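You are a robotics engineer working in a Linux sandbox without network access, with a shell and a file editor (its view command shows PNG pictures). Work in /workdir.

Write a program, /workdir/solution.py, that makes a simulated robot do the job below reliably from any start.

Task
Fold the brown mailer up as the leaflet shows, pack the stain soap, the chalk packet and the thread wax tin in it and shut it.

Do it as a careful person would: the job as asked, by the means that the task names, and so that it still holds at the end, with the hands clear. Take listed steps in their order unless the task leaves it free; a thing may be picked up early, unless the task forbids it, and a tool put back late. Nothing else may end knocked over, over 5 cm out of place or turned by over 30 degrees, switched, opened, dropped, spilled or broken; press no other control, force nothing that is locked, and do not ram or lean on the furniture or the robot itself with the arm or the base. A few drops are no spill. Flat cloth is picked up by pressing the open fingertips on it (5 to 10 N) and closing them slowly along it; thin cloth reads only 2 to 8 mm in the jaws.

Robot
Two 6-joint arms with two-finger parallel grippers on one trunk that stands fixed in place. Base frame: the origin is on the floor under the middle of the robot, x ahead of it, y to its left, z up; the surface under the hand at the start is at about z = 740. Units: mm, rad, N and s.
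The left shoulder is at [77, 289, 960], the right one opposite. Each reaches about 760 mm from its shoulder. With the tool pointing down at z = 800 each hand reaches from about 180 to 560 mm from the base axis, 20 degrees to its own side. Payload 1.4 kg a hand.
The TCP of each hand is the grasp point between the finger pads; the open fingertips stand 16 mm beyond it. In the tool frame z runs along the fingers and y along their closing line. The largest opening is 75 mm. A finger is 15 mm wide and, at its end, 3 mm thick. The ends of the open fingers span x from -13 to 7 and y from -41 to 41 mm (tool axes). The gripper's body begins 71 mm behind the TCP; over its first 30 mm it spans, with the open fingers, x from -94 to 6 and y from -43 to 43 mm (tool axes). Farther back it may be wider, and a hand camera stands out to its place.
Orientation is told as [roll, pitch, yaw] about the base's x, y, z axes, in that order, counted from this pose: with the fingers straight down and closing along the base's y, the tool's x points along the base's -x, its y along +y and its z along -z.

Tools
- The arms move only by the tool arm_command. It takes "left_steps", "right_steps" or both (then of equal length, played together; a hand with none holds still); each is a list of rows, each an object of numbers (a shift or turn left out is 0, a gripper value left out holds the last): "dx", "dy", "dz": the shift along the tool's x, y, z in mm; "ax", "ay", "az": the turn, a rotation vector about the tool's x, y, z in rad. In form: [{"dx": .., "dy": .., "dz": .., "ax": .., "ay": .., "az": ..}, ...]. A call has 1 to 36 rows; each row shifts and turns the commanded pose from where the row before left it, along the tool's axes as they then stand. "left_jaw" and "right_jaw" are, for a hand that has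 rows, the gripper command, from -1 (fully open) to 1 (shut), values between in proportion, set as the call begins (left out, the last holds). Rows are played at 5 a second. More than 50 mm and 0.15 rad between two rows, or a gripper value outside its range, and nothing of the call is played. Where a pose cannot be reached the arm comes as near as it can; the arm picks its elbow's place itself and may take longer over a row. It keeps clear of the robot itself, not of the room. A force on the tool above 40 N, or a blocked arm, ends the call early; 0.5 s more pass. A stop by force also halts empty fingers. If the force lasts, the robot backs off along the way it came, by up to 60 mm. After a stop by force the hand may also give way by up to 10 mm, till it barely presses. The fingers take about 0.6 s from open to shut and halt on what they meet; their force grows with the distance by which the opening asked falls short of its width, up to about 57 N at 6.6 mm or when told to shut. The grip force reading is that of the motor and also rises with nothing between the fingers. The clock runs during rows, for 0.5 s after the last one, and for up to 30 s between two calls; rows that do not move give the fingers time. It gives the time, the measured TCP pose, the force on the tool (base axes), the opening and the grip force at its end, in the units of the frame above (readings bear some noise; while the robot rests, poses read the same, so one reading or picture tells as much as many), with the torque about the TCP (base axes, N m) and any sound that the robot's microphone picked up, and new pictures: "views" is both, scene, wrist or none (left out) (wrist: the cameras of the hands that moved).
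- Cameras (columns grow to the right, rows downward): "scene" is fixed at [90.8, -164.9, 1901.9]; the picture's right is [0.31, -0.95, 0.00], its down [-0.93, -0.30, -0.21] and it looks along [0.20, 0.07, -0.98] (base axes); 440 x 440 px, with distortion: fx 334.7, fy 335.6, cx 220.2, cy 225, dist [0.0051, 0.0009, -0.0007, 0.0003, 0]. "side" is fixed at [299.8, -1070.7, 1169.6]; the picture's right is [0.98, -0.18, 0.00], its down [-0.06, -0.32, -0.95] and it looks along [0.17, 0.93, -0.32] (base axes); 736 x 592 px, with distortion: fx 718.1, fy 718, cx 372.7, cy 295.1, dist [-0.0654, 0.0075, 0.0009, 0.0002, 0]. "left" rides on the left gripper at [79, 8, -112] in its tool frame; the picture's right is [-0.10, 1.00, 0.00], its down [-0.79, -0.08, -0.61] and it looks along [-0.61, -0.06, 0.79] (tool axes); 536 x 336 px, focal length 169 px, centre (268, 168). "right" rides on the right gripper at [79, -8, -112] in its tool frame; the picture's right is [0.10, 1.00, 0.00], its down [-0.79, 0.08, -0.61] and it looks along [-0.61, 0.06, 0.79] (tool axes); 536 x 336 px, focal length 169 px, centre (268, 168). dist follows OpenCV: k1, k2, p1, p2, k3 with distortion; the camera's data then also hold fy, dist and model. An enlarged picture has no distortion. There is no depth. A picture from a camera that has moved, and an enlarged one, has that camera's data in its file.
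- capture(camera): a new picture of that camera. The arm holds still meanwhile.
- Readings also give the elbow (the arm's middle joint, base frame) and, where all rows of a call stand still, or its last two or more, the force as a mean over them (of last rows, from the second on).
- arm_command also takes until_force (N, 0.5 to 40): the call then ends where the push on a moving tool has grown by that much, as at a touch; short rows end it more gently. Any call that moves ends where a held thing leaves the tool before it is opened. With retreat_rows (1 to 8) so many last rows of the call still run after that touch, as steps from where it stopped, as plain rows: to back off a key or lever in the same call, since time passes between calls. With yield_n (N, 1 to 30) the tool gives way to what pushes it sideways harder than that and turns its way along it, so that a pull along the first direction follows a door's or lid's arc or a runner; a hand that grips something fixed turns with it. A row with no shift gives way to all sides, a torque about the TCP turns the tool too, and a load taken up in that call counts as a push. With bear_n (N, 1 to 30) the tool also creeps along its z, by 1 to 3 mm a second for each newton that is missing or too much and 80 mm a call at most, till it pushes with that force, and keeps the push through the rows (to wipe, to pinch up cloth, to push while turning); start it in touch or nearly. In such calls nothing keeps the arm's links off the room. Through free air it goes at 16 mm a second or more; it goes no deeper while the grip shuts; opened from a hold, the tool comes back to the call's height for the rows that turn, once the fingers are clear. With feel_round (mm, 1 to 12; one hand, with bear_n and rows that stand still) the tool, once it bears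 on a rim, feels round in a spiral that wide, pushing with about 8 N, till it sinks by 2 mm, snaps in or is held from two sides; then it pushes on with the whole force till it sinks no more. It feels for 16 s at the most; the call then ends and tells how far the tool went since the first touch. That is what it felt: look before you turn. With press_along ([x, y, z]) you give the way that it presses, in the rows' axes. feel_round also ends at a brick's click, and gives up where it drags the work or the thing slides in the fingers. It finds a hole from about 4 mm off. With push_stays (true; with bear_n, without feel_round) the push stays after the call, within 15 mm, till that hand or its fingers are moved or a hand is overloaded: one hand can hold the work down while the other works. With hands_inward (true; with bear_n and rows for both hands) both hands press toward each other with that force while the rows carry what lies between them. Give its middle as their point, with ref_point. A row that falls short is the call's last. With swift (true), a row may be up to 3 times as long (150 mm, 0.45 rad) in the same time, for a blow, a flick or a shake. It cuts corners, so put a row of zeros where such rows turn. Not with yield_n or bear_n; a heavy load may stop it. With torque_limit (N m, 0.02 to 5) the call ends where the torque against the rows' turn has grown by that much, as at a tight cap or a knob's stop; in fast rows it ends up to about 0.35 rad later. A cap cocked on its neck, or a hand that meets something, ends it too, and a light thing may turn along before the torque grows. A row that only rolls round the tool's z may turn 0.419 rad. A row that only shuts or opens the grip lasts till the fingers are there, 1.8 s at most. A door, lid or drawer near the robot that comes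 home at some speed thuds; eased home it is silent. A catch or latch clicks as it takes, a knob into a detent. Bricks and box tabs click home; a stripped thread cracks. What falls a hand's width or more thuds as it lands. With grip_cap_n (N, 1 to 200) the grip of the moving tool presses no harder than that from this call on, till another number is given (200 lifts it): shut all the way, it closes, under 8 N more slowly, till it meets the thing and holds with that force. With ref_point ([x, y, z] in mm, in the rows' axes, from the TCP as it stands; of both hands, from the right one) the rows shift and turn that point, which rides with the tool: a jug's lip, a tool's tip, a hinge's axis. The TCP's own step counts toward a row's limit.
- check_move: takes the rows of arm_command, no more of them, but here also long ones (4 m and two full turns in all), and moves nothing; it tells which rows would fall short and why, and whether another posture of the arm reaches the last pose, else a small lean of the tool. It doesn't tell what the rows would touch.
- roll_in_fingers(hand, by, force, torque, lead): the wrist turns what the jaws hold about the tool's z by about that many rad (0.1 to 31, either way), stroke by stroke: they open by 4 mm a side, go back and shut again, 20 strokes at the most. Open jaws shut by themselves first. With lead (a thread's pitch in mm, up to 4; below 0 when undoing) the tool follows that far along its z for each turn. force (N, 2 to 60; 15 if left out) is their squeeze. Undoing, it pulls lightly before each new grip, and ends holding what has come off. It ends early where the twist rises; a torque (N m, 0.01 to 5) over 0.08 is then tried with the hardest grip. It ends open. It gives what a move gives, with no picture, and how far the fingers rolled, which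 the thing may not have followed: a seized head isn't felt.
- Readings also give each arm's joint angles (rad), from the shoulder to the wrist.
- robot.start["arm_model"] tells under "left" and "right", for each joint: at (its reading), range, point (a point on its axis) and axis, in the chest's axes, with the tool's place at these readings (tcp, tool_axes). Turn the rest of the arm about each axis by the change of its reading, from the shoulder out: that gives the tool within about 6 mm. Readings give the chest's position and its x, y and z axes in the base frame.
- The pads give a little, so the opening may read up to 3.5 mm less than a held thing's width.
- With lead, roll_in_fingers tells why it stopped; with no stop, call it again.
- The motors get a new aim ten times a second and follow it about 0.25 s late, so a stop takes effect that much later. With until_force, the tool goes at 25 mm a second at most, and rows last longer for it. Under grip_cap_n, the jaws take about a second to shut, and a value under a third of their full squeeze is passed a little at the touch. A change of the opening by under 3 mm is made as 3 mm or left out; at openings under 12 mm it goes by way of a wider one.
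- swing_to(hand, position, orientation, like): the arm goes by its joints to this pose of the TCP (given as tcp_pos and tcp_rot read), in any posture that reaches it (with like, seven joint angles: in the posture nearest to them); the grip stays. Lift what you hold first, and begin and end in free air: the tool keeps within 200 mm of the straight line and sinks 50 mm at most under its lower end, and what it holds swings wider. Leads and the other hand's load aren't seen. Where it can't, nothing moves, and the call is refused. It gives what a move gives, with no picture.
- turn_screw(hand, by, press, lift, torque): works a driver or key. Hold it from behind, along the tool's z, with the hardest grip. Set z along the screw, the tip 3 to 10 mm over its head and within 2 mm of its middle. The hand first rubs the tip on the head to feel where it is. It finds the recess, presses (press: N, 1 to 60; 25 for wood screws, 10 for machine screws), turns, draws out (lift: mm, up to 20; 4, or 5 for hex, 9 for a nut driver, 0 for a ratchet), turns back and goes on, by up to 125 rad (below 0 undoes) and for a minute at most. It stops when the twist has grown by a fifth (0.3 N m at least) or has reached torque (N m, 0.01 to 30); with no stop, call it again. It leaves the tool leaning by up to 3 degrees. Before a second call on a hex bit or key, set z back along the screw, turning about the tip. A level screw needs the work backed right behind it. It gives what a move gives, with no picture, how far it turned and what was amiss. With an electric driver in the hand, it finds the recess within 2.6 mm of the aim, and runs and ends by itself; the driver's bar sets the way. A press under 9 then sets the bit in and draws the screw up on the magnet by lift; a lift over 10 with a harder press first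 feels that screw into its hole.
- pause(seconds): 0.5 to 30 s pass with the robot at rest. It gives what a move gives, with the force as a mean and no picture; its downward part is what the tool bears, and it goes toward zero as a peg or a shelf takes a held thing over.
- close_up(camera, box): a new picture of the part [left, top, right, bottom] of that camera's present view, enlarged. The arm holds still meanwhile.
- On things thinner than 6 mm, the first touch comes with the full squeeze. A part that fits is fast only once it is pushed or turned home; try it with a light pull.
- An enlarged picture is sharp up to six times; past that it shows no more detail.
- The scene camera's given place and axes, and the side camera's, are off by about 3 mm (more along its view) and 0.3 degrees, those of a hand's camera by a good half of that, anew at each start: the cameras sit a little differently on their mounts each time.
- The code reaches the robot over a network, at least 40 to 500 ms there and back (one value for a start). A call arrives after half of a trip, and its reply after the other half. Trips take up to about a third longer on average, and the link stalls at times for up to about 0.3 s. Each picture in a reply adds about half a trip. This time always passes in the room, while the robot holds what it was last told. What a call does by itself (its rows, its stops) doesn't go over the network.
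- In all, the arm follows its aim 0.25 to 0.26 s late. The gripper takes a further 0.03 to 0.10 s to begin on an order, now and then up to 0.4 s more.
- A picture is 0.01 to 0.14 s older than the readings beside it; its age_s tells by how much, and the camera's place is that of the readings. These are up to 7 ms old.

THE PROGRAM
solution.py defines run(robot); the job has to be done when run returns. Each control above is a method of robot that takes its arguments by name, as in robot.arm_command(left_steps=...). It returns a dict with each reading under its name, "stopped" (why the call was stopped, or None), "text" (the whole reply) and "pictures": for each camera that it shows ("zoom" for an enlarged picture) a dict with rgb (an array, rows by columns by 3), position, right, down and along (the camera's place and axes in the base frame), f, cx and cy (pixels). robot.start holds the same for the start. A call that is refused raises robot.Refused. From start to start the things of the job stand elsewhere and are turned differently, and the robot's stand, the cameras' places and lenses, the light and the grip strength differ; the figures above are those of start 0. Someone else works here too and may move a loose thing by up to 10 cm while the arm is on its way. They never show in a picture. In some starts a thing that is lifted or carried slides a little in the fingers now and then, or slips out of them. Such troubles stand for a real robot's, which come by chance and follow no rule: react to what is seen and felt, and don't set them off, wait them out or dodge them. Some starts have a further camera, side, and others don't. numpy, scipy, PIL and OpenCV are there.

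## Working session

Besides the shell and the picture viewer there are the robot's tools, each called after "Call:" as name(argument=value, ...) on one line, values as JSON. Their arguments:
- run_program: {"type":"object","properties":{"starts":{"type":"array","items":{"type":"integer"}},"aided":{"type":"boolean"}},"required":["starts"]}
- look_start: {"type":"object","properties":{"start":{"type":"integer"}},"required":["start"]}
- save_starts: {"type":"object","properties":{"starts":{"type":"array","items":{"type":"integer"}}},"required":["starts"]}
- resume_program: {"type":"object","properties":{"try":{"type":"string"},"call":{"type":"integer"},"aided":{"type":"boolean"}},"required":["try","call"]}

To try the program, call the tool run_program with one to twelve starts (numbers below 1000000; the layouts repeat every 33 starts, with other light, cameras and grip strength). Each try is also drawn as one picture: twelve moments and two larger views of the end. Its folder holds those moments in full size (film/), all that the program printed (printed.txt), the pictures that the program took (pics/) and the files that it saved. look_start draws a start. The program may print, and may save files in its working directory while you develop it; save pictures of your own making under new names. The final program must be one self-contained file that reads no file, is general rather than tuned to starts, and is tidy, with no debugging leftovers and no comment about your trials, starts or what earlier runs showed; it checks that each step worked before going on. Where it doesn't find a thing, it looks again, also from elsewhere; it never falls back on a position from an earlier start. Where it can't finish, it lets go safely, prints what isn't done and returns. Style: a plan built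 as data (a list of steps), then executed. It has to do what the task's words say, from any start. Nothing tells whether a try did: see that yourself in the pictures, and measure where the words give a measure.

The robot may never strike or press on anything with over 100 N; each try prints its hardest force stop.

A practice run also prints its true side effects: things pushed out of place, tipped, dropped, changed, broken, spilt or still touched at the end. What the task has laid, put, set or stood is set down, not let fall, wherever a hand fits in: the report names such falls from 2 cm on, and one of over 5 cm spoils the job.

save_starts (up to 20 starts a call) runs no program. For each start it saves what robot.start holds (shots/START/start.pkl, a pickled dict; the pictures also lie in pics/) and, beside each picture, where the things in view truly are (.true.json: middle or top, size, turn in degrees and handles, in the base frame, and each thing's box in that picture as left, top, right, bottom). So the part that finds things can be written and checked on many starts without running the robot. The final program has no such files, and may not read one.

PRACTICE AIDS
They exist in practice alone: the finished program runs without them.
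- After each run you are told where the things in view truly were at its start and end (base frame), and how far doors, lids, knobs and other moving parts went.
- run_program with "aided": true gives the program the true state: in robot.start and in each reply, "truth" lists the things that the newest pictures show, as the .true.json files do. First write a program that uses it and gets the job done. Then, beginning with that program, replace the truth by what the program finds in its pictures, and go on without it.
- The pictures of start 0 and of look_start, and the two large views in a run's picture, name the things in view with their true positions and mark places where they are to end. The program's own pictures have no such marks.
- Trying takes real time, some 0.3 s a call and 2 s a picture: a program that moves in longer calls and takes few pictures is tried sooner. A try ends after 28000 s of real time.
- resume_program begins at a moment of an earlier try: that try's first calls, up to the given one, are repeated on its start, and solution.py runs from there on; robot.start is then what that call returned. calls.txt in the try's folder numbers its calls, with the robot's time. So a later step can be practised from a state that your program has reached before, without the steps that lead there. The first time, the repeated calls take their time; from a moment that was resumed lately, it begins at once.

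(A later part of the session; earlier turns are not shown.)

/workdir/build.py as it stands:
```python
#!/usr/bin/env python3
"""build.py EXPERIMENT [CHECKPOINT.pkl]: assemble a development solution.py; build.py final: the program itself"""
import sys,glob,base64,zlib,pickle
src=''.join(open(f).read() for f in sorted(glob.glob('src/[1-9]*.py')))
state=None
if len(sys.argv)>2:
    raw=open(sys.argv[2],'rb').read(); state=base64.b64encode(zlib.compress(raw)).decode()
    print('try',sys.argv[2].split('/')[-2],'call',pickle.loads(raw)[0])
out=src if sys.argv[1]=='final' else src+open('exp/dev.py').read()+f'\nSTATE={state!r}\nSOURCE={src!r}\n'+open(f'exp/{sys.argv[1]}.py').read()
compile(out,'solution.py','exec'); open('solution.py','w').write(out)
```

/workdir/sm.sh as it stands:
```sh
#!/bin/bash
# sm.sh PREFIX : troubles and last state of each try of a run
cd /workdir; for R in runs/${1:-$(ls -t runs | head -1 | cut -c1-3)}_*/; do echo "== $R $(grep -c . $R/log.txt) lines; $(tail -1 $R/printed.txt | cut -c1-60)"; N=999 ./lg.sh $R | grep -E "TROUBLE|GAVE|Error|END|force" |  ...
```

```bash
cd /workdir; python3 build.py all; ls runs/090_start7 runs/090_start7/film
```

```text
runs/090_start7:
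calls.txt
ck_end.pkl
ck_fold_wing_l.pkl
ck_fold_wing_r.pkl
ck_pack_packet.pkl
ck_pack_soap.pkl
ck_pack_tin.pkl
ck_roll_side_l.pkl
ck_roll_side_r.pkl
ck_shut_lid_r.pkl
film
film.png
log.txt
look_0390.pkl
look_0445.pkl
look_0447.pkl
look_0471.pkl
look_0473.pkl
look_0497.pkl
look_0499.pkl
look_0523.pkl
look_0559.pkl
look_0595.pkl
look_0641.pkl
pics
printed.txt
s000_press-12.jpg
s001_stand_back_wall-87.jpg
s002_roll_side7.jpg
s003_roll_side9.jpg
s004_roll_side_r.jpg
s005_press-12.jpg
s006_roll_side7.jpg
s007_roll_side_l.jpg
s008_pack_soap.jpg
s009_pack_packet.jpg
s010_pack_tin.jpg
s011_fold_wing_r.jpg
s012_fold_wing_l.jpg
s013_shut_lid_r.jpg
solution.py

runs/090_start7/film:
00_655s.png
01_690s.png
02_727s.png
03_766s.png
04_807s.png
05_855s.png
06_903s.png
07_951s.png
08_1001s.png
09_1054s.png
10_1110s.png
11_1142s.png
```

View /workdir/runs/090_start7/film.png

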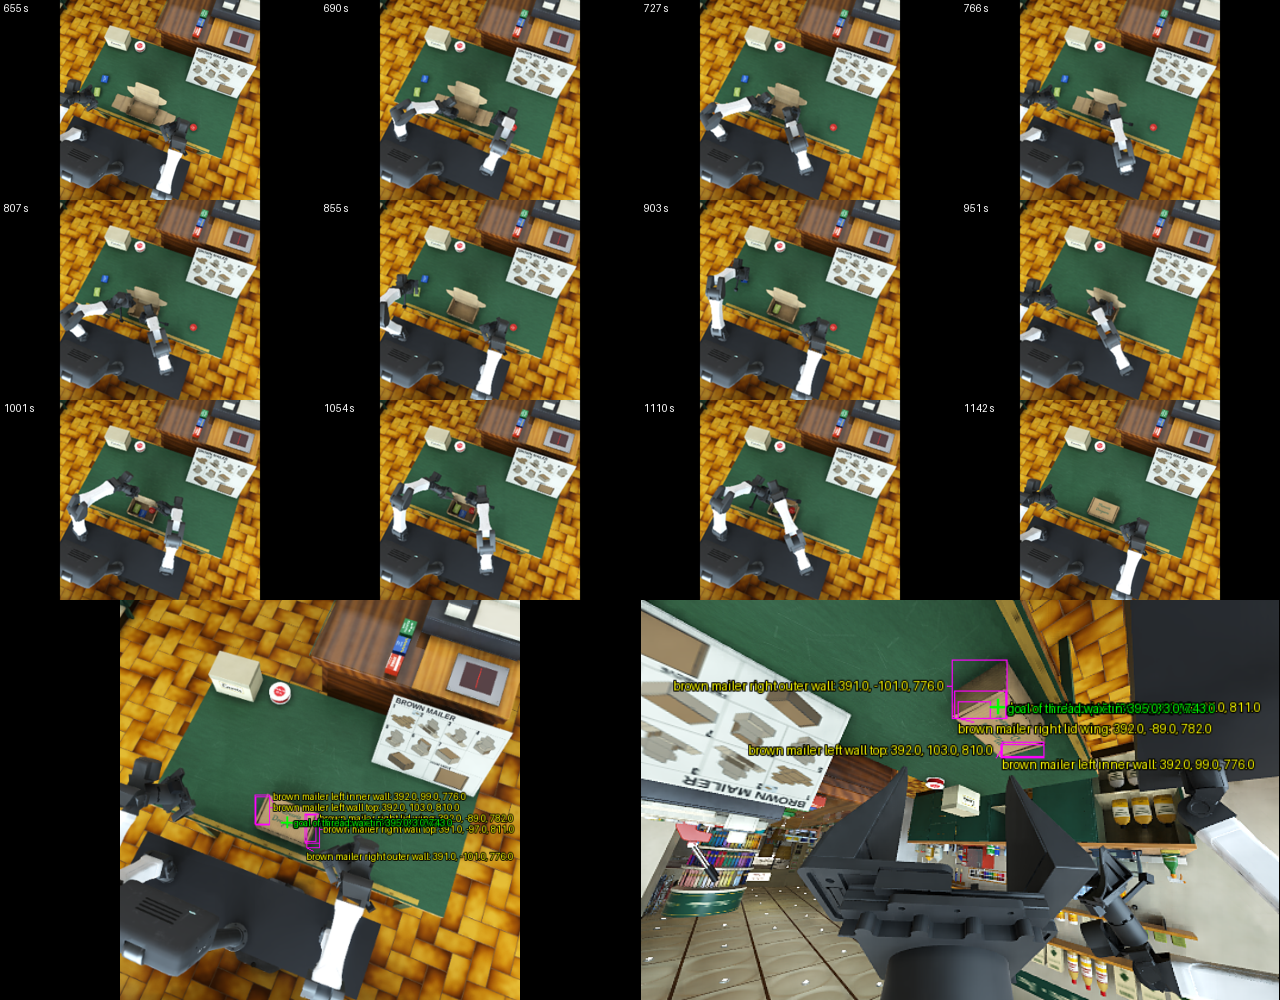

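Call:
run_program(starts=[2,5,9,13,0,3], aided=true)

```text
start 2: the program ran to its end; ended at 650 s after 280 calls; force stops 0; side effects: none; picture: runs/091_start2/film.png
truly, at the start (base frame, mm): brown mailer middle [409.0, -183.0, 741.0], turned 52.0 degrees; stain soap middle [437.0, 227.0, 749.0], turned 172.0 degrees; brown mailer inside top [406.0, -180.0, 743.0], turned 52.0 degrees; chalk packet middle [579.0, 302.0, 748.0], turned 102.0 degrees; thread wax tin middle [587.0, -401.0, 748.0], turned -72.0 degrees; brown mailer right lid wing middle [330.0, 27.0, 741.0], turned to 0.0 degrees (shut 90.0, open 0.0); brown mailer tuck flap middle [186.0, -11.0, 741.0], turned to -0.0 degrees (shut 90.0, open 0.0); brown mailer lid middle [258.0, -66.0, 741.0], turned to -0.0 degrees (shut 90.0, open 0.0); brown mailer right back ear middle [412.0, -24.0, 741.0], turned to 0.0 degrees (shut 90.0, open 0.0); brown mailer back wall middle [333.0, -124.0, 741.0], turned to -0.0 degrees (shut 90.0, open 0.0); brown mailer left back ear middle [256.0, -226.0, 741.0], turned to 0.0 degrees (shut 90.0, open 0.0); brown mailer left lid wing middle [186.0, -159.0, 741.0], turned to 0.0 degrees (shut 90.0, open 0.0); brown mailer left outer wall middle [324.0, -292.0, 741.0], turned to 0.0 degrees (shut 90.0, open 0.0); brown mailer left wall top middle [301.0, -322.0, 741.0], turned to 0.0 degrees (shut 90.0, open 0.0); brown mailer left inner wall middle [279.0, -352.0, 741.0], turned to 0.0 degrees (shut 90.0, open 0.0); brown mailer right outer wall middle [493.0, -74.0, 741.0], turned to 0.0 degrees (shut 90.0, open 0.0)
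truly, at the end (base frame, mm): brown mailer middle [391.0, -30.0, 742.0], turned -24.0 degrees; stain soap middle [390.0, 387.0, 749.0], turned -164.0 degrees; brown mailer inside top [392.0, -26.0, 743.0], turned -24.0 degrees; chalk packet middle [513.0, 390.0, 748.0], turned 102.0 degrees; thread wax tin middle [587.0, -401.0, 748.0], turned -72.0 degrees; brown mailer left lid wing middle [355.0, 178.0, 792.0], turned to 0.1 degrees (shut 90.0, open 0.0); brown mailer tuck flap middle [490.0, 190.0, 852.0], turned to 1.1 degrees (shut 90.0, open 0.0); brown mailer front wall middle [364.0, -90.0, 776.0], turned to 82.3 degrees (shut 90.0, open 0.0); brown mailer left back ear middle [313.0, 108.0, 746.0], turned to 0.1 degrees (shut 90.0, open 0.0); brown mailer lid middle [462.0, 129.0, 791.0], turned to 34.0 degrees (shut 90.0, open 0.0); brown mailer left front ear middle [247.0, -38.0, 774.0], turned to -0.9 degrees (shut 90.0, open 0.0); brown mailer right front ear middle [480.0, -143.0, 774.0], turned to -0.9 degrees (shut 90.0, open 0.0); brown mailer left inner wall middle [196.0, 57.0, 742.0], turned to -0.1 degrees (shut 90.0, open 0.0); brown mailer left wall top middle [230.0, 42.0, 742.0], turned to -0.1 degrees (shut 90.0, open 0.0); brown mailer left outer wall middle [265.0, 27.0, 742.0], turned to 0.1 degrees (shut 90.0, open 0.0); brown mailer back wall middle [430.0, 58.0, 746.0], turned to 8.0 degrees (shut 90.0, open 0.0)
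truly, parts that move: brown mailer right lid wing turns from 90 (shut) to 0 (open) degrees: 0 at the start, 0 to 0.2 on the way, 0.1 at the end; brown mailer tuck flap turns from 90 (shut) to 0 (open) degrees: -0 at the start, -0 to 4.9 on the way, 1.1 at the end; brown mailer lid turns from 90 (shut) to 0 (open) degrees: -0 at the start, -0 to 65.1 on the way, 34 at the end; brown mailer right back ear turns from 90 (shut) to 0 (open) degrees: 0 at the start, -0.1 to 0.2 on the way, 0.1 at the end; brown mailer back wall turns from 90 (shut) to 0 (open) degrees: -0 at the start, -0.1 to 28.3 on the way, 8 at the end; brown mailer left back ear turns from 90 (shut) to 0 (open) degrees: 0 at the start, 0 to 0.2 on the way, 0.1 at the end; brown mailer left lid wing turns from 90 (shut) to 0 (open) degrees: 0 at the start, 0 to 0.2 on the way, 0.1 at the end; brown mailer left outer wall turns from 90 (shut) to 0 (open) degrees: 0 at the start, 0 to 0.1 on the way, 0.1 at the end
Trouble at 'fold the front wall up': the crease of the front stands at 4 degrees.
Trouble at 'raise the back wall': the crease of the back stands at -2 degrees.
Trouble at 'raise the back wall': the crease of the back stands at 9 degrees.
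Trouble at 'raise the back wall': the crease of the back stands at 8 degrees.
Trouble at 'raise the back wall': the crease of the back stands at 10 degrees.

start 5: the program ran to its end; ended at 516 s after 216 calls; force stops 0; side effects: none; picture: runs/091_start5/film.png
truly, at the start (base frame, mm): brown mailer middle [363.0, 83.0, 741.0], turned -95.0 degrees; stain soap middle [247.0, 310.0, 749.0], turned 161.0 degrees; brown mailer inside top [367.0, 83.0, 743.0], turned -95.0 degrees; chalk packet middle [417.0, 389.0, 748.0], turned -141.0 degrees; thread wax tin middle [329.0, -319.0, 748.0], turned -90.0 degrees; brown mailer right front ear middle [257.0, -35.0, 741.0], turned to -0.0 degrees (shut 90.0, open 0.0); brown mailer right outer wall middle [350.0, -54.0, 741.0], turned to 0.0 degrees (shut 90.0, open 0.0); brown mailer right wall top middle [346.0, -92.0, 741.0], turned to 0.0 degrees (shut 90.0, open 0.0); brown mailer front wall middle [267.0, 92.0, 741.0], turned to 0.0 degrees (shut 90.0, open 0.0); brown mailer right inner wall middle [343.0, -129.0, 741.0], turned to 0.0 degrees (shut 90.0, open 0.0); brown mailer left front ear middle [280.0, 219.0, 741.0], turned to -0.0 degrees (shut 90.0, open 0.0); brown mailer left outer wall middle [375.0, 221.0, 741.0], turned to 0.0 degrees (shut 90.0, open 0.0); brown mailer right back ear middle [445.0, -53.0, 741.0], turned to 0.0 degrees (shut 90.0, open 0.0); brown mailer left wall top middle [379.0, 258.0, 741.0], turned to 0.0 degrees (shut 90.0, open 0.0); brown mailer left inner wall middle [382.0, 295.0, 741.0], turned to 0.0 degrees (shut 90.0, open 0.0); brown mailer back wall middle [458.0, 74.0, 741.0], turned to -0.0 degrees (shut 90.0, open 0.0)
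truly, at the end (base frame, mm): brown mailer middle [372.0, 33.0, 741.0], turned -29.0 degrees; stain soap middle [357.0, 486.0, 749.0], turned -147.0 degrees; brown mailer inside top [374.0, 36.0, 743.0], turned -29.0 degrees; chalk packet middle [472.0, 438.0, 748.0], turned -160.0 degrees; thread wax tin middle [387.0, -397.0, 748.0], turned -103.0 degrees; brown mailer left back ear middle [306.0, 177.0, 742.0], turned to 0.2 degrees (shut 90.0, open 0.0); brown mailer left lid wing middle [361.0, 257.0, 742.0], turned to 0.2 degrees (shut 90.0, open 0.0); brown mailer left wall top middle [218.0, 117.0, 742.0], turned to -0.0 degrees (shut 90.0, open 0.0); brown mailer left inner wall middle [185.0, 135.0, 742.0], turned to -0.0 degrees (shut 90.0, open 0.0); brown mailer left outer wall middle [251.0, 99.0, 742.0], turned to 0.1 degrees (shut 90.0, open 0.0); brown mailer lid middle [464.0, 200.0, 742.0], turned to -0.0 degrees (shut 90.0, open 0.0); brown mailer back wall middle [419.0, 117.0, 742.0], turned to 0.0 degrees (shut 90.0, open 0.0); brown mailer front wall middle [326.0, -51.0, 742.0], turned to 0.0 degrees (shut 90.0, open 0.0); brown mailer right front ear middle [438.0, -112.0, 742.0], turned to 0.0 degrees (shut 90.0, open 0.0); brown mailer tuck flap middle [508.0, 279.0, 742.0], turned to 0.0 degrees (shut 90.0, open 0.0); brown mailer left front ear middle [215.0, 11.0, 742.0], turned to 0.2 degrees (shut 90.0, open 0.0)
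truly, parts that move: brown mailer right front ear turns from 90 (shut) to 0 (open) degrees: -0 at the start, -0 to 0.3 on the way, 0 at the end; brown mailer right outer wall turns from 90 (shut) to 0 (open) degrees: 0 at the start, 0 to 0.3 on the way, 0 at the end; brown mailer right wall top turns from 90 (shut) to 0 (open) degrees: 0 at the start, 0 to 0.5 on the way, 0.2 at the end; brown mailer front wall turns from 90 (shut) to 0 (open) degrees: 0 at the start, 0 to 0.2 on the way, 0 at the end; brown mailer right inner wall turns from 90 (shut) to 0 (open) degrees: 0 at the start, -0.1 to 0 on the way, -0.1 at the end; brown mailer left front ear turns from 90 (shut) to 0 (open) degrees: -0 at the start, -0 to 0.2 on the way, 0.2 at the end; brown mailer left outer wall turns from 90 (shut) to 0 (open) degrees: 0 at the start, 0 to 0.1 on the way, 0.1 at the end; brown mailer right back ear turns from 90 (shut) to 0 (open) degrees: 0 at the start, 0 to 0.3 on the way, 0.2 at the end
Trouble at 'fold the front wall up': the crease of the front stands at 0 degrees.
Trouble at 'fold the front wall up': the crease of the front stands at 2 degrees.
Trouble at 'fold the front wall up': the crease of the front stands at 2 degrees.
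Trouble at 'fold the front wall up': the crease of the front stands at 2 degrees.

start 9: the program ran to its end; ended at 445 s after 202 calls; force stops 1, the hardest at 40 N; side effects: none; picture: runs/091_start9/film.png
truly, at the start (base frame, mm): brown mailer middle [463.0, -65.0, 741.0], turned 36.0 degrees; stain soap middle [492.0, 253.0, 749.0], turned 1.0 degrees; brown mailer inside top [460.0, -62.0, 743.0], turned 36.0 degrees; chalk packet middle [386.0, 314.0, 748.0], turned -15.0 degrees; thread wax tin middle [598.0, -419.0, 748.0], turned 142.0 degrees; brown mailer left wall top middle [321.0, -169.0, 741.0], turned to 0.0 degrees (shut 90.0, open 0.0); brown mailer left inner wall middle [290.0, -190.0, 741.0], turned to 0.0 degrees (shut 90.0, open 0.0); brown mailer left outer wall middle [351.0, -146.0, 741.0], turned to 0.0 degrees (shut 90.0, open 0.0); brown mailer left back ear middle [304.0, -64.0, 741.0], turned to 0.0 degrees (shut 90.0, open 0.0); brown mailer left front ear middle [415.0, -217.0, 741.0], turned to -0.0 degrees (shut 90.0, open 0.0); brown mailer left lid wing middle [255.0, 20.0, 741.0], turned to 0.0 degrees (shut 90.0, open 0.0); brown mailer back wall middle [406.0, 13.0, 741.0], turned to -0.0 degrees (shut 90.0, open 0.0); brown mailer front wall middle [519.0, -143.0, 741.0], turned to 0.0 degrees (shut 90.0, open 0.0); brown mailer lid middle [351.0, 89.0, 741.0], turned to -0.0 degrees (shut 90.0, open 0.0); brown mailer tuck flap middle [297.0, 162.0, 741.0], turned to -0.0 degrees (shut 90.0, open 0.0); brown mailer right back ear middle [510.0, 86.0, 741.0], turned to 0.0 degrees (shut 90.0, open 0.0)
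truly, at the end (base frame, mm): brown mailer middle [399.0, -24.0, 741.0], turned -23.0 degrees; stain soap middle [517.0, 397.0, 749.0], turned 12.0 degrees; brown mailer inside top [401.0, -20.0, 743.0], turned -23.0 degrees; chalk packet middle [396.0, 393.0, 748.0], turned 16.0 degrees; thread wax tin middle [598.0, -419.0, 748.0], turned 142.0 degrees; brown mailer left lid wing middle [367.0, 198.0, 742.0], turned to 0.4 degrees (shut 90.0, open 0.0); brown mailer left back ear middle [320.0, 114.0, 742.0], turned to 0.3 degrees (shut 90.0, open 0.0); brown mailer front wall middle [361.0, -112.0, 742.0], turned to 0.0 degrees (shut 90.0, open 0.0); brown mailer left front ear middle [245.0, -60.0, 742.0], turned to 0.3 degrees (shut 90.0, open 0.0); brown mailer left inner wall middle [204.0, 61.0, 742.0], turned to -0.0 degrees (shut 90.0, open 0.0); brown mailer left wall top middle [238.0, 46.0, 742.0], turned to -0.0 degrees (shut 90.0, open 0.0); brown mailer right front ear middle [479.0, -161.0, 742.0], turned to 0.3 degrees (shut 90.0, open 0.0); brown mailer lid middle [475.0, 151.0, 742.0], turned to -0.0 degrees (shut 90.0, open 0.0); brown mailer left outer wall middle [273.0, 31.0, 742.0], turned to 0.2 degrees (shut 90.0, open 0.0); brown mailer tuck flap middle [511.0, 234.0, 741.0], turned to 0.0 degrees (shut 90.0, open 0.0); brown mailer back wall middle [438.0, 64.0, 742.0], turned to 0.0 degrees (shut 90.0, open 0.0)
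truly, parts that move: brown mailer left wall top turns from 90 (shut) to 0 (open) degrees: 0 at the start, 0 to 0 on the way, -0 at the end; brown mailer left inner wall turns from 90 (shut) to 0 (open) degrees: 0 at the start, 0 to 0 on the way, -0 at the end; brown mailer left outer wall turns from 90 (shut) to 0 (open) degrees: 0 at the start, 0 to 0.2 on the way, 0.2 at the end; brown mailer left back ear turns from 90 (shut) to 0 (open) degrees: 0 at the start, 0 to 0.4 on the way, 0.3 at the end; brown mailer left front ear turns from 90 (shut) to 0 (open) degrees: -0 at the start, -0 to 0.4 on the way, 0.3 at the end; brown mailer left lid wing turns from 90 (shut) to 0 (open) degrees: 0 at the start, 0 to 0.5 on the way, 0.4 at the end; brown mailer back wall turns from 90 (shut) to 0 (open) degrees: -0 at the start, -0 to -0 on the way, 0 at the end; brown mailer front wall turns from 90 (shut) to 0 (open) degrees: 0 at the start, 0 to 0.6 on the way, 0 at the end
Trouble at 'fold the front wall up': the crease of the front stands at 4 degrees.
Trouble at 'fold the front wall up': the crease of the front stands at 4 degrees.
Trouble at 'fold the front wall up': an arm was stopped in row 5 (left hand): the force on the tool passed its limit at 40 N (the readings are from after the stop).
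Trouble at 'fold the front wall up': the crease of the front stands at 2 degrees.

start 13: the program ran to its end; ended at 500 s after 198 calls; force stops 0; side effects: none; picture: runs/091_start13/film.png
truly, at the start (base frame, mm): brown mailer middle [575.0, 57.0, 741.0], turned 74.0 degrees; stain soap middle [492.0, 430.0, 749.0], turned -114.0 degrees; brown mailer inside top [571.0, 59.0, 743.0], turned 74.0 degrees; chalk packet middle [411.0, 336.0, 748.0], turned 73.0 degrees; thread wax tin middle [502.0, -341.0, 748.0], turned -134.0 degrees; brown mailer left lid wing middle [359.0, -3.0, 741.0], turned to 0.0 degrees (shut 90.0, open 0.0); brown mailer left back ear middle [448.0, -39.0, 741.0], turned to 0.0 degrees (shut 90.0, open 0.0); brown mailer tuck flap middle [305.0, 136.0, 741.0], turned to -0.0 degrees (shut 90.0, open 0.0); brown mailer right lid wing middle [424.0, 224.0, 741.0], turned to 0.0 degrees (shut 90.0, open 0.0); brown mailer left inner wall middle [515.0, -147.0, 741.0], turned to 0.0 degrees (shut 90.0, open 0.0); brown mailer left wall top middle [526.0, -111.0, 741.0], turned to 0.0 degrees (shut 90.0, open 0.0); brown mailer lid middle [392.0, 110.0, 741.0], turned to -0.0 degrees (shut 90.0, open 0.0); brown mailer left outer wall middle [536.0, -75.0, 741.0], turned to 0.0 degrees (shut 90.0, open 0.0); brown mailer back wall middle [482.0, 84.0, 741.0], turned to -0.0 degrees (shut 90.0, open 0.0); brown mailer right back ear middle [519.0, 206.0, 741.0], turned to 0.0 degrees (shut 90.0, open 0.0); brown mailer left front ear middle [630.0, -91.0, 741.0], turned to -0.0 degrees (shut 90.0, open 0.0)
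truly, at the end (base frame, mm): brown mailer middle [387.0, -29.0, 741.0], turned -25.0 degrees; stain soap middle [492.0, 430.0, 749.0], turned -114.0 degrees; brown mailer inside top [389.0, -25.0, 743.0], turned -25.0 degrees; chalk packet middle [370.0, 392.0, 748.0], turned 106.0 degrees; thread wax tin middle [502.0, -341.0, 748.0], turned -134.0 degrees; brown mailer left lid wing middle [361.0, 194.0, 742.0], turned to 0.2 degrees (shut 90.0, open 0.0); brown mailer left back ear middle [311.0, 111.0, 742.0], turned to 0.2 degrees (shut 90.0, open 0.0); brown mailer front wall middle [347.0, -116.0, 742.0], turned to 0.0 degrees (shut 90.0, open 0.0); brown mailer left inner wall middle [194.0, 61.0, 741.0], turned to -0.0 degrees (shut 90.0, open 0.0); brown mailer left front ear middle [232.0, -61.0, 742.0], turned to 0.1 degrees (shut 90.0, open 0.0); brown mailer left wall top middle [228.0, 45.0, 742.0], turned to -0.1 degrees (shut 90.0, open 0.0); brown mailer right front ear middle [463.0, -169.0, 742.0], turned to 0.0 degrees (shut 90.0, open 0.0); brown mailer left outer wall middle [262.0, 29.0, 742.0], turned to 0.0 degrees (shut 90.0, open 0.0); brown mailer lid middle [468.0, 144.0, 742.0], turned to -0.0 degrees (shut 90.0, open 0.0); brown mailer tuck flap middle [506.0, 226.0, 741.0], turned to 0.0 degrees (shut 90.0, open 0.0); brown mailer back wall middle [428.0, 58.0, 742.0], turned to 0.0 degrees (shut 90.0, open 0.0)
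truly, parts that move: brown mailer left lid wing turns from 90 (shut) to 0 (open) degrees: 0 at the start, 0 to 0.3 on the way, 0.2 at the end; brown mailer left back ear turns from 90 (shut) to 0 (open) degrees: 0 at the start, 0 to 0.2 on the way, 0.2 at the end; brown mailer tuck flap turns from 90 (shut) to 0 (open) degrees: -0 at the start, -0 to 0.3 on the way, 0 at the end; brown mailer right lid wing turns from 90 (shut) to 0 (open) degrees: 0 at the start, 0 to 0.4 on the way, 0.3 at the end; brown mailer left inner wall turns from 90 (shut) to 0 (open) degrees: 0 at the start, 0 to 0 on the way, -0 at the end; brown mailer left wall top turns from 90 (shut) to 0 (open) degrees: 0 at the start, -0.1 to 0 on the way, -0.1 at the end; brown mailer lid turns from 90 (shut) to 0 (open) degrees: -0 at the start, -0.1 to -0 on the way, -0 at the end; brown mailer left outer wall turns from 90 (shut) to 0 (open) degrees: 0 at the start, 0 to 0.1 on the way, 0 at the end
Trouble at 'fold the front wall up': the crease of the front stands at 3 degrees.
Trouble at 'fold the front wall up': the crease of the front stands at 2 degrees.
Trouble at 'fold the front wall up': the crease of the front stands at 3 degrees.
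Trouble at 'fold the front wall up': the crease of the front stands at 0 degrees.

start 0: the program ran to its end; ended at 512 s after 237 calls; force stops 2, the hardest at 40 N; side effects: none; picture: runs/091_start0/film.png
truly, at the start (base frame, mm): brown mailer middle [279.0, -58.0, 741.0], turned -91.0 degrees; stain soap middle [239.0, 310.0, 749.0], turned 39.0 degrees; brown mailer inside top [283.0, -59.0, 743.0], turned -91.0 degrees; chalk packet middle [567.0, 89.0, 748.0], turned -180.0 degrees; thread wax tin middle [414.0, -346.0, 748.0], turned 39.0 degrees; brown mailer right back ear middle [371.0, -188.0, 741.0], turned to 0.0 degrees (shut 90.0, open 0.0); brown mailer left wall top middle [284.0, 117.0, 741.0], turned to 0.0 degrees (shut 90.0, open 0.0); brown mailer left inner wall middle [285.0, 155.0, 741.0], turned to 0.0 degrees (shut 90.0, open 0.0); brown mailer left outer wall middle [283.0, 80.0, 741.0], turned to 0.0 degrees (shut 90.0, open 0.0); brown mailer right outer wall middle [276.0, -196.0, 741.0], turned to 0.0 degrees (shut 90.0, open 0.0); brown mailer left back ear middle [377.0, 67.0, 741.0], turned to 0.0 degrees (shut 90.0, open 0.0); brown mailer right wall top middle [275.0, -234.0, 741.0], turned to 0.0 degrees (shut 90.0, open 0.0); brown mailer right inner wall middle [274.0, -271.0, 741.0], turned to 0.0 degrees (shut 90.0, open 0.0); brown mailer right lid wing middle [467.0, -181.0, 741.0], turned to 0.0 degrees (shut 90.0, open 0.0); brown mailer back wall middle [375.0, -61.0, 741.0], turned to -0.0 degrees (shut 90.0, open 0.0); brown mailer left front ear middle [188.0, 71.0, 741.0], turned to -0.0 degrees (shut 90.0, open 0.0)
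truly, at the end (base frame, mm): brown mailer middle [370.0, -16.0, 741.0], turned -31.0 degrees; stain soap middle [394.0, 387.0, 749.0], turned 15.0 degrees; brown mailer inside top [372.0, -12.0, 743.0], turned -31.0 degrees; chalk packet middle [507.0, 409.0, 748.0], turned -166.0 degrees; thread wax tin middle [394.0, -399.0, 748.0], turned 30.0 degrees; brown mailer left lid wing middle [366.0, 209.0, 742.0], turned to 0.1 degrees (shut 90.0, open 0.0); brown mailer left back ear middle [309.0, 131.0, 742.0], turned to 0.2 degrees (shut 90.0, open 0.0); brown mailer front wall middle [321.0, -98.0, 742.0], turned to 0.0 degrees (shut 90.0, open 0.0); brown mailer left inner wall middle [187.0, 94.0, 742.0], turned to -0.0 degrees (shut 90.0, open 0.0); brown mailer right front ear middle [431.0, -162.0, 742.0], turned to 0.2 degrees (shut 90.0, open 0.0); brown mailer left wall top middle [219.0, 75.0, 742.0], turned to -0.1 degrees (shut 90.0, open 0.0); brown mailer left outer wall middle [251.0, 55.0, 742.0], turned to 0.1 degrees (shut 90.0, open 0.0); brown mailer lid middle [467.0, 148.0, 742.0], turned to -0.0 degrees (shut 90.0, open 0.0); brown mailer back wall middle [419.0, 67.0, 742.0], turned to 0.0 degrees (shut 90.0, open 0.0); brown mailer left front ear middle [212.0, -31.0, 742.0], turned to 0.2 degrees (shut 90.0, open 0.0); brown mailer tuck flap middle [514.0, 226.0, 742.0], turned to 0.3 degrees (shut 90.0, open 0.0)
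truly, parts that move: brown mailer right back ear turns from 90 (shut) to 0 (open) degrees: 0 at the start, 0 to 0.2 on the way, 0.2 at the end; brown mailer left wall top turns from 90 (shut) to 0 (open) degrees: 0 at the start, -0.1 to 0 on the way, -0.1 at the end; brown mailer left inner wall turns from 90 (shut) to 0 (open) degrees: 0 at the start, 0 to 0 on the way, -0 at the end; brown mailer left outer wall turns from 90 (shut) to 0 (open) degrees: 0 at the start, 0 to 0.1 on the way, 0.1 at the end; brown mailer right outer wall turns from 90 (shut) to 0 (open) degrees: 0 at the start, 0 to 0.3 on the way, 0.1 at the end; brown mailer left back ear turns from 90 (shut) to 0 (open) degrees: 0 at the start, -0.1 to 0.3 on the way, 0.2 at the end; brown mailer right wall top turns from 90 (shut) to 0 (open) degrees: 0 at the start, 0 to 0.3 on the way, 0.2 at the end; brown mailer right inner wall turns from 90 (shut) to 0 (open) degrees: 0 at the start, 0 to 0.1 on the way, 0 at the end
Trouble at 'slide the blank within reach': an arm was stopped in row 9 (right hand): the force on the tool passed its limit at 40 N (the readings are from after the stop).
Trouble at 'slide the blank within reach': an arm was stopped in row 10 (left hand): the force on the tool passed its limit at 40 N (the readings are from after the stop).
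Trouble at 'fold the front wall up': the crease of the front stands at 2 degrees.
Trouble at 'fold the front wall up': the crease of the front stands at 0 degrees.
Trouble at 'fold the front wall up': the crease of the front stands at 2 degrees.
Trouble at 'fold the front wall up': the crease of the front stands at -0 degrees.

start 3: the program ran to its end; ended at 1202 s after 639 calls; force stops 1, the hardest at 40 N; side effects: none; picture: runs/091_start3/film.png
truly, at the start (base frame, mm): brown mailer middle [394.0, -89.0, 741.0], turned -73.0 degrees; stain soap middle [460.0, 206.0, 749.0], turned 148.0 degrees; brown mailer inside top [398.0, -87.0, 743.0], turned -73.0 degrees; chalk packet middle [447.0, 302.0, 748.0], turned -146.0 degrees; thread wax tin middle [330.0, -350.0, 748.0], turned 95.0 degrees; brown mailer left wall top middle [343.0, 80.0, 741.0], turned to 0.0 degrees (shut 90.0, open 0.0); brown mailer left inner wall middle [333.0, 116.0, 741.0], turned to 0.0 degrees (shut 90.0, open 0.0); brown mailer left outer wall middle [354.0, 44.0, 741.0], turned to 0.0 degrees (shut 90.0, open 0.0); brown mailer left front ear middle [267.0, 7.0, 741.0], turned to -0.0 degrees (shut 90.0, open 0.0); brown mailer left back ear middle [448.0, 61.0, 741.0], turned to 0.0 degrees (shut 90.0, open 0.0); brown mailer front wall middle [302.0, -116.0, 741.0], turned to 0.0 degrees (shut 90.0, open 0.0); brown mailer right front ear middle [340.0, -238.0, 741.0], turned to -0.0 degrees (shut 90.0, open 0.0); brown mailer left lid wing middle [543.0, 79.0, 741.0], turned to 0.0 degrees (shut 90.0, open 0.0); brown mailer back wall middle [486.0, -61.0, 741.0], turned to -0.0 degrees (shut 90.0, open 0.0); brown mailer right outer wall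 middle [433.0, -221.0, 741.0], turned to 0.0 degrees (shut 90.0, open 0.0); brown mailer right wall top middle [444.0, -257.0, 741.0], turned to 0.0 degrees (shut 90.0, open 0.0)
truly, at the end (base frame, mm): brown mailer middle [400.0, 1.0, 741.0], turned -84.0 degrees; stain soap middle [394.0, 57.0, 752.0], turned -175.0 degrees; brown mailer inside top [404.0, 2.0, 743.0], turned -84.0 degrees; chalk packet middle [382.0, -2.0, 751.0], turned -174.0 degrees; thread wax tin middle [430.0, -50.0, 751.0], turned 141.0 degrees; brown mailer left wall top middle [390.0, 101.0, 811.0], turned to 90.3 degrees (shut 90.0, open 0.0); brown mailer right wall top middle [411.0, -98.0, 811.0], turned to 89.2 degrees (shut 90.0, open 0.0); brown mailer right front ear middle [377.0, -102.0, 775.0], turned to 89.5 degrees (shut 90.0, open 0.0); brown mailer left front ear middle [356.0, 97.0, 775.0], turned to 89.5 degrees (shut 90.0, open 0.0); brown mailer left outer wall middle [389.0, 104.0, 776.0], turned to 89.6 degrees (shut 90.0, open 0.0); brown mailer left lid wing middle [391.0, 93.0, 782.0], turned to 90.8 degrees (shut 90.0, open 0.0); brown mailer right outer wall middle [411.0, -102.0, 776.0], turned to 89.6 degrees (shut 90.0, open 0.0); brown mailer left inner wall middle [390.0, 97.0, 776.0], turned to 89.1 degrees (shut 90.0, open 0.0); brown mailer right lid wing middle [411.0, -90.0, 782.0], turned to 90.4 degrees (shut 90.0, open 0.0); brown mailer right inner wall middle [410.0, -94.0, 777.0], turned to 90.2 degrees (shut 90.0, open 0.0); brown mailer left back ear middle [423.0, 104.0, 774.0], turned to 89.6 degrees (shut 90.0, open 0.0)
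truly, parts that move: brown mailer left wall top turns from 90 (shut) to 0 (open) degrees: 0 at the start, 0 to 99.3 on the way, 90.3 at the end; brown mailer left inner wall turns from 90 (shut) to 0 (open) degrees: 0 at the start, -0.1 to 109.7 on the way, 89.1 at the end; brown mailer left outer wall turns from 90 (shut) to 0 (open) degrees: 0 at the start, -0.1 to 90.3 on the way, 89.6 at the end; brown mailer left front ear turns from 90 (shut) to 0 (open) degrees: -0 at the start, -8 to 153.6 on the way, 89.5 at the end; brown mailer left back ear turns from 90 (shut) to 0 (open) degrees: 0 at the start, -2.5 to 153.5 on the way, 89.6 at the end; brown mailer front wall turns from 90 (shut) to 0 (open) degrees: 0 at the start, 0 to 138.9 on the way, 89.3 at the end; brown mailer right front ear turns from 90 (shut) to 0 (open) degrees: -0 at the start, -8 to 155.1 on the way, 89.5 at the end; brown mailer left lid wing turns from 90 (shut) to 0 (open) degrees: 0 at the start, -1.4 to 168.5 on the way, 90.8 at the end
Trouble at 'fold the front wall up': the crease of the front stands at 4 degrees.
Trouble at 'fold the front wall up': an arm was stopped in row 9 (right hand): the force on the tool passed its limit at 40 N (the readings are from after the stop).
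```

```bash
cd /workdir; diff old/src_079/70_fold.py src/70_fold.py | head -60; diff old/src_079/50_job.py src/50_job.py; ./sm.sh 091; ./sm.sh 077 | grep -E "==|fold_front|raise_back"
```

```text
7,9c7,9
<     body, hand, x, finger = work.body, "right", 42, vec(0, -15, 0)
<     work.hold("left", (-12, 28), pointing(14, -25, -X), 25)
<     steep, slant = pointing(-5, 6, -X), pointing(-8, 25, -X)
---
>     body, hand, x, finger = work.body, "right", 42, vec(0, -20, 0)
>     work.hold("left", (-12, 28), pointing(14, -25, -X))
>     steep, slant = pointing(0, 14, -X), pointing(-8, 25, -X)
19c19
<     body.travel({hand: [work.tip((x, -145, 80), steep, finger)]}, jaws={hand: 30})
---
>     body.travel({hand: [work.tip((x, -145, 80), steep, finger)]}, jaws={hand: 40})
22c22
<         body.move({hand: [edge(4, 2, 9), edge(14, 3, 9), edge(30, 4, 7)]}, 2)
---
>         body.move({hand: [edge(4, 1.5, 9), edge(14, 2.5, 9), edge(30, 4, 7)]}, 2)
52c52
<     work.hold("right", (0, -12), pointing(0, 25, -Y), 25)
---
>     work.hold("right", (0, -12), pointing(0, 25, -Y))
60c60
<     work.hold("right", (215, 0), pointing(0, 32, -Y))
---
>     work.hold("right", (215, 0), pointing(0, 32, -Y), 15)
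78c78
<     work.hold("right", (215, 0), pointing(0, 32, -Y))
---
>     work.hold("right", (215, 0), pointing(0, 32, -Y), 15)
145,146c145,146
< def stand_back_wall(work, hand, forces):
<     """Stand the back wall upright by pressing one of its ears down, till something clicks. Returns the way out again."""
---
> def stand_back_wall(work, hand):
>     """Stand the back wall upright by pressing one of its ears down. Returns the way out again."""
150c150
<         return work.tip(work.panel(f"{hand} back ear", {"back": back})((145 * s, 118.5 + above, 1.5)), slant, force=-force * Z)
---
>         return work.tip(work.panel(f"{hand} back ear", {"back": back})((141 * s, 121 + above, 1.5)), slant, force=-force * Z)
152c152
<     gate, clicks = work.tip((190 * s, -20, 130), slant), body.clicks
---
>     gate = work.tip((190 * s, -20, 130), slant)
155,158c155
<     for force in forces:
<         body.move({hand: [ear(np.interp(force, (0, 5), (first, 92)), force)]}, 3, rest=1)
<         if body.clicks > clicks:
<             break
---
>     body.move({hand: [ear(first)] + [ear(92, force) for force in range(1, 15)]}, 1.5, rest=1)
170c167
<     gate, way_out = work.tip((170, -30, 170), pointing(-20, 48, -Y)), stand_back_wall(work, "left", (0, 14))
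---
>     gate, way_out = work.tip((170, -30, 170), pointing(-20, 48, -Y)), stand_back_wall(work, "left")
179,182c176,179
< def roll_side(work, hand):
<     """Raise a side flap, curl it over the ears, squeeze it shut low down and press its tabs home with the palm."""
<     body, s, arm = work.body, side(hand), work.arms[hand]
<     finger, steep = vec(0, -20 * s, 0), leaning(hand, -10, 3)
---
> def curl_flap(work, hand):
135,136c135,138
<         watched = ("lid",) if self.latched else ("front", "back", "lid")
<         loose = [name for name in PANELS if name in creases or name in watched and self.shape[name]]
---
>         watched = [name for name in (("lid",) if self.latched else ("front", "back", "lid")) if self.shape[name]]
>         watched += [name for name in PANELS if "ear" in name and PANELS[name][0] in watched]
>         loose = [name for name in PANELS if name in creases or name in watched]
>         expected = self.box
151,156c153,154
<             witnesses = [Witness(view, self.box) for view in self.views]
<             for _ in range(3):
<                 self.shape, before = fit_creases(witnesses, self.box, self.shape, loose), self.box
<                 self.box = fit_mailer(self.views[0], before, self.shape, loose)
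<                 if np.abs(self.box(BLANK_RIM[0]) - before(BLANK_RIM[0])).max() < 2:
<                     break
---
>             guesses = [self.box, expected] if 3 < apart(self.box, expected) < 40 else [self.box]
>             self.box, self.shape = fit_shape(self.views, guesses, self.shape, loose)
176c174
<     def hold(self, hand, point, r, force=22):
---
>     def hold(self, hand, point, r, force=20):
280c278
<     if np.abs(work.box(BLANK_RIM[0]) - before(BLANK_RIM[0])).max() > 5:
---
>     if apart(work.box, before) > 5:
295c293
<     apart = np.linalg.norm(PRESS_SPOTS[:, None] - PRESS_SPOTS, axis=-1) - 200
---
>     spans = np.linalg.norm(PRESS_SPOTS[:, None] - PRESS_SPOTS, axis=-1) - 200
297c295
<     margin = np.minimum(np.minimum(room["left"][:, :, None], room["right"][:, None]), np.minimum(apart, across))
---
>     margin = np.minimum(np.minimum(room["left"][:, :, None], room["right"][:, None]), np.minimum(spans, across))
302c300
<     ways = {h: tracks[:last + 1, i] for h, i in zip(HANDS, np.unravel_index(margin[last].argmax(), apart.shape))}
---
>     ways = {h: tracks[:last + 1, i] for h, i in zip(HANDS, np.unravel_index(margin[last].argmax(), spans.shape))}
== runs/091_start0/ 57 lines; Trouble at 'fold the front wall up': the crease of the front
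   note 97 ['stopped in row 9 (right hand): the force on the tool passed its limit at 40 N (the readings are from after the stop); ']
[97] TROUBLE in slide_blank : an arm was stopped in row 9 (right hand): the force on the tool passed its limit at 40 N (the readings are from after the stop) @ ['slide_bl
   note 106 ['stopped in row 10 (left hand): the force on the tool passed its limit at 40 N (the readings are from after the stop); ']
[106] TROUBLE in slide_blank : an arm was stopped in row 10 (left hand): the force on the tool passed its limit at 40 N (the readings are from after the stop) @ ['slide_b
[163] TROUBLE in fold_front : the crease of the front stands at 2 degrees @ ['check:1764']
[187] TROUBLE in fold_front : the crease of the front stands at 0 degrees @ ['check:1764']
[211] TROUBLE in fold_front : the crease of the front stands at 2 degrees @ ['check:1764']
[235] TROUBLE in fold_front : the crease of the front stands at -0 degrees @ ['check:1764']
GAVE UP at fold_front
[237] trouble: front=0 Lfe=0 | 370 -16 -31 err -1.1 4.8 -0.0
== runs/091_start13/ 39 lines; Trouble at 'fold the front wall up': the crease of the front
[124] TROUBLE in fold_front : the crease of the front stands at 3 degrees @ ['check:1764']
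[148] TROUBLE in fold_front : the crease of the front stands at 2 degrees @ ['check:1764']
[172] TROUBLE in fold_front : the crease of the front stands at 3 degrees @ ['check:1764']
[196] TROUBLE in fold_front : the crease of the front stands at 0 degrees @ ['check:1764']
GAVE UP at fold_front
[198] trouble: front=0 Lfe=0 Rfe=0 | 387 -29 -25 err 5.3 2.9 0.3
== runs/091_start2/ 47 lines; Trouble at 'raise the back wall': the crease of the back sta
[132] TROUBLE in fold_front : the crease of the front stands at 4 degrees @ ['check:1764']
[179] TROUBLE in raise_back : the crease of the back stands at -2 degrees @ ['check:1764']
[212] TROUBLE in raise_back : the crease of the back stands at 9 degrees @ ['check:1764']
[245] TROUBLE in raise_back : the crease of the back stands at 8 degrees @ ['check:1764']
[278] TROUBLE in raise_back : the crease of the back stands at 10 degrees @ ['check:1764']
GAVE UP at raise_back
[280] trouble: front=82 back=8 Lfe=-1 lid=34 tuck=1 | 391 -30 -24 err -3.9 4.2 -0.3
== runs/091_start3/ 50 lines; Trouble at 'fold the front wall up': an arm was stopped in r
[122] TROUBLE in fold_front : the crease of the front stands at 4 degrees @ ['check:1764']
   note 137 ['stopped in row 9 (right hand): the force on the tool passed its limit at 40 N (the readings are from after the stop); ']
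[137] TROUBLE in fold_front : an arm was stopped in row 9 (right hand): the force on the tool passed its limit at 40 N (the readings are from after the stop) @ ['fold_fro
END calls 639
[639] shut_lid_r: front=90 back=92 Lwing=91 Rwing=90 | 400 1 -84 err -2.6 -3.3 0.4
== runs/091_start5/ 41 lines; Trouble at 'fold the front wall up': the crease of the front
[142] TROUBLE in fold_front : the crease of the front stands at 0 degrees @ ['check:1764']
[166] TROUBLE in fold_front : the crease of the front stands at 2 degrees @ ['check:1764']
[190] TROUBLE in fold_front : the crease of the front stands at 2 degrees @ ['check:1764']
[214] TROUBLE in fold_front : the crease of the front stands at 2 degrees @ ['check:1764']
GAVE UP at fold_front
[216] trouble: front=0 Lfe=0 Rfe=0 | 372 33 -29 err -5.9 0.5 0.0
== runs/091_start9/ 40 lines; Trouble at 'fold the front wall up': the crease of the front
[134] TROUBLE in fold_front : the crease of the front stands at 4 degrees @ ['check:1764']
[158] TROUBLE in fold_front : the crease of the front stands at 4 degrees @ ['check:1764']
   note 171 ['stopped in row 5 (left hand): the force on the tool passed its limit at 40 N (the readings are from after the stop); ']
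[171] TROUBLE in fold_front : an arm was stopped in row 5 (left hand): the force on the tool passed its limit at 40 N (the readings are from after the stop) @ ['fold_fron
[200] TROUBLE in fold_front : the crease of the front stands at 2 degrees @ ['check:1764']
GAVE UP at fold_front
[202] trouble: front=0 Lfe=0 | 399 -24 -23 err -8.0 0.7 -0.5
== runs/077_start0/ 96 lines; Trouble at 'fold the left wing': the left hand cannot reach 
[163] TROUBLE in fold_front : the crease of the front stands at 0 degrees @ ['check:1704']
== runs/077_start13/ 52 lines; Trouble at 'raise the back wall': an arm was stopped: stoppe
[124] TROUBLE in fold_front : the crease of the front stands at 2 degrees @ ['check:1704']
[148] TROUBLE in fold_front : the crease of the front stands at 6 degrees @ ['check:1704']
[185] TROUBLE in raise_back : an arm was stopped: stopped in row 17 (right hand): the arm was blocked (hand on something outside);  @ ['raise_back:1376', 'hold:992', 'mov
[208] TROUBLE in raise_back : an arm was stopped: stopped in row 17 (right hand): the arm was blocked (hand on something outside);  @ ['raise_back:1376', 'hold:992', 'mov
[231] TROUBLE in raise_back : an arm was stopped: stopped in row 17 (right hand): the arm was blocked (hand on something outside);  @ ['raise_back:1376', 'hold:992', 'mov
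[254] TROUBLE in raise_back : an arm was stopped: stopped in row 17 (right hand): the arm was blocked (hand on something outside);  @ ['raise_back:1376', 'hold:992', 'mov
GAVE UP at raise_back
== runs/077_start2/ 41 lines; Trouble at 'raise the back wall': an arm was stopped: stoppe
[141] TROUBLE in raise_back : an arm was stopped: stopped in row 32 (right hand): the force on the tool passed its limit at 40 N (the readings are from after the stop);  
[164] TROUBLE in raise_back : an arm was stopped: stopped in row 17 (right hand): the arm was blocked (hand on something outside);  @ ['raise_back:1376', 'hold:992', 'mov
[187] TROUBLE in raise_back : an arm was stopped: stopped in row 17 (right hand): the arm was blocked (hand on something outside);  @ ['raise_back:1376', 'hold:992', 'mov
[210] TROUBLE in raise_back : an arm was stopped: stopped in row 17 (right hand): the arm was blocked (hand on something outside);  @ ['raise_back:1376', 'hold:992', 'mov
GAVE UP at raise_back
== runs/077_start5/ 48 lines; Trouble at 'raise the back wall': an arm was stopped: stoppe
[129] TROUBLE in fold_front : an arm was stopped: stopped in row 9 (left hand): the force on the tool passed its limit at 40 N (the readings are from after the stop);  @ 
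[171] TROUBLE in raise_back : an arm was stopped: stopped in row 17 (right hand): the arm was blocked (hand on something outside);  @ ['raise_back:1376', 'hold:992', 'mov
[194] TROUBLE in raise_back : an arm was stopped: stopped in row 17 (right hand): the arm was blocked (hand on something outside);  @ ['raise_back:1376', 'hold:992', 'mov
[217] TROUBLE in raise_back : an arm was stopped: stopped in row 17 (right hand): the arm was blocked (hand on something outside);  @ ['raise_back:1376', 'hold:992', 'mov
[240] TROUBLE in raise_back : an arm was stopped: stopped in row 17 (right hand): the arm was blocked (hand on something outside);  @ ['raise_back:1376', 'hold:992', 'mov
GAVE UP at raise_back
== runs/077_start7/ 52 lines; The right hand does not draw back freely: an arm was stopped
== runs/077_start9/ 41 lines; Trouble at 'raise the back wall': an arm was stopped: stoppe
[142] TROUBLE in raise_back : an arm was stopped: stopped in row 32 (right hand): the force on the tool passed its limit at 40 N (the readings are from after the stop);  
[165] TROUBLE in raise_back : an arm was stopped: stopped in row 17 (right hand): the arm was blocked (hand on something outside);  @ ['raise_back:1376', 'hold:992', 'mov
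[188] TROUBLE in raise_back : an arm was stopped: stopped in row 17 (right hand): the arm was blocked (hand on something outside);  @ ['raise_back:1376', 'hold:992', 'mov
[211] TROUBLE in raise_back : an arm was stopped: stopped in row 17 (right hand): the arm was blocked (hand on something outside);  @ ['raise_back:1376', 'hold:992', 'mov
GAVE UP at raise_back
```

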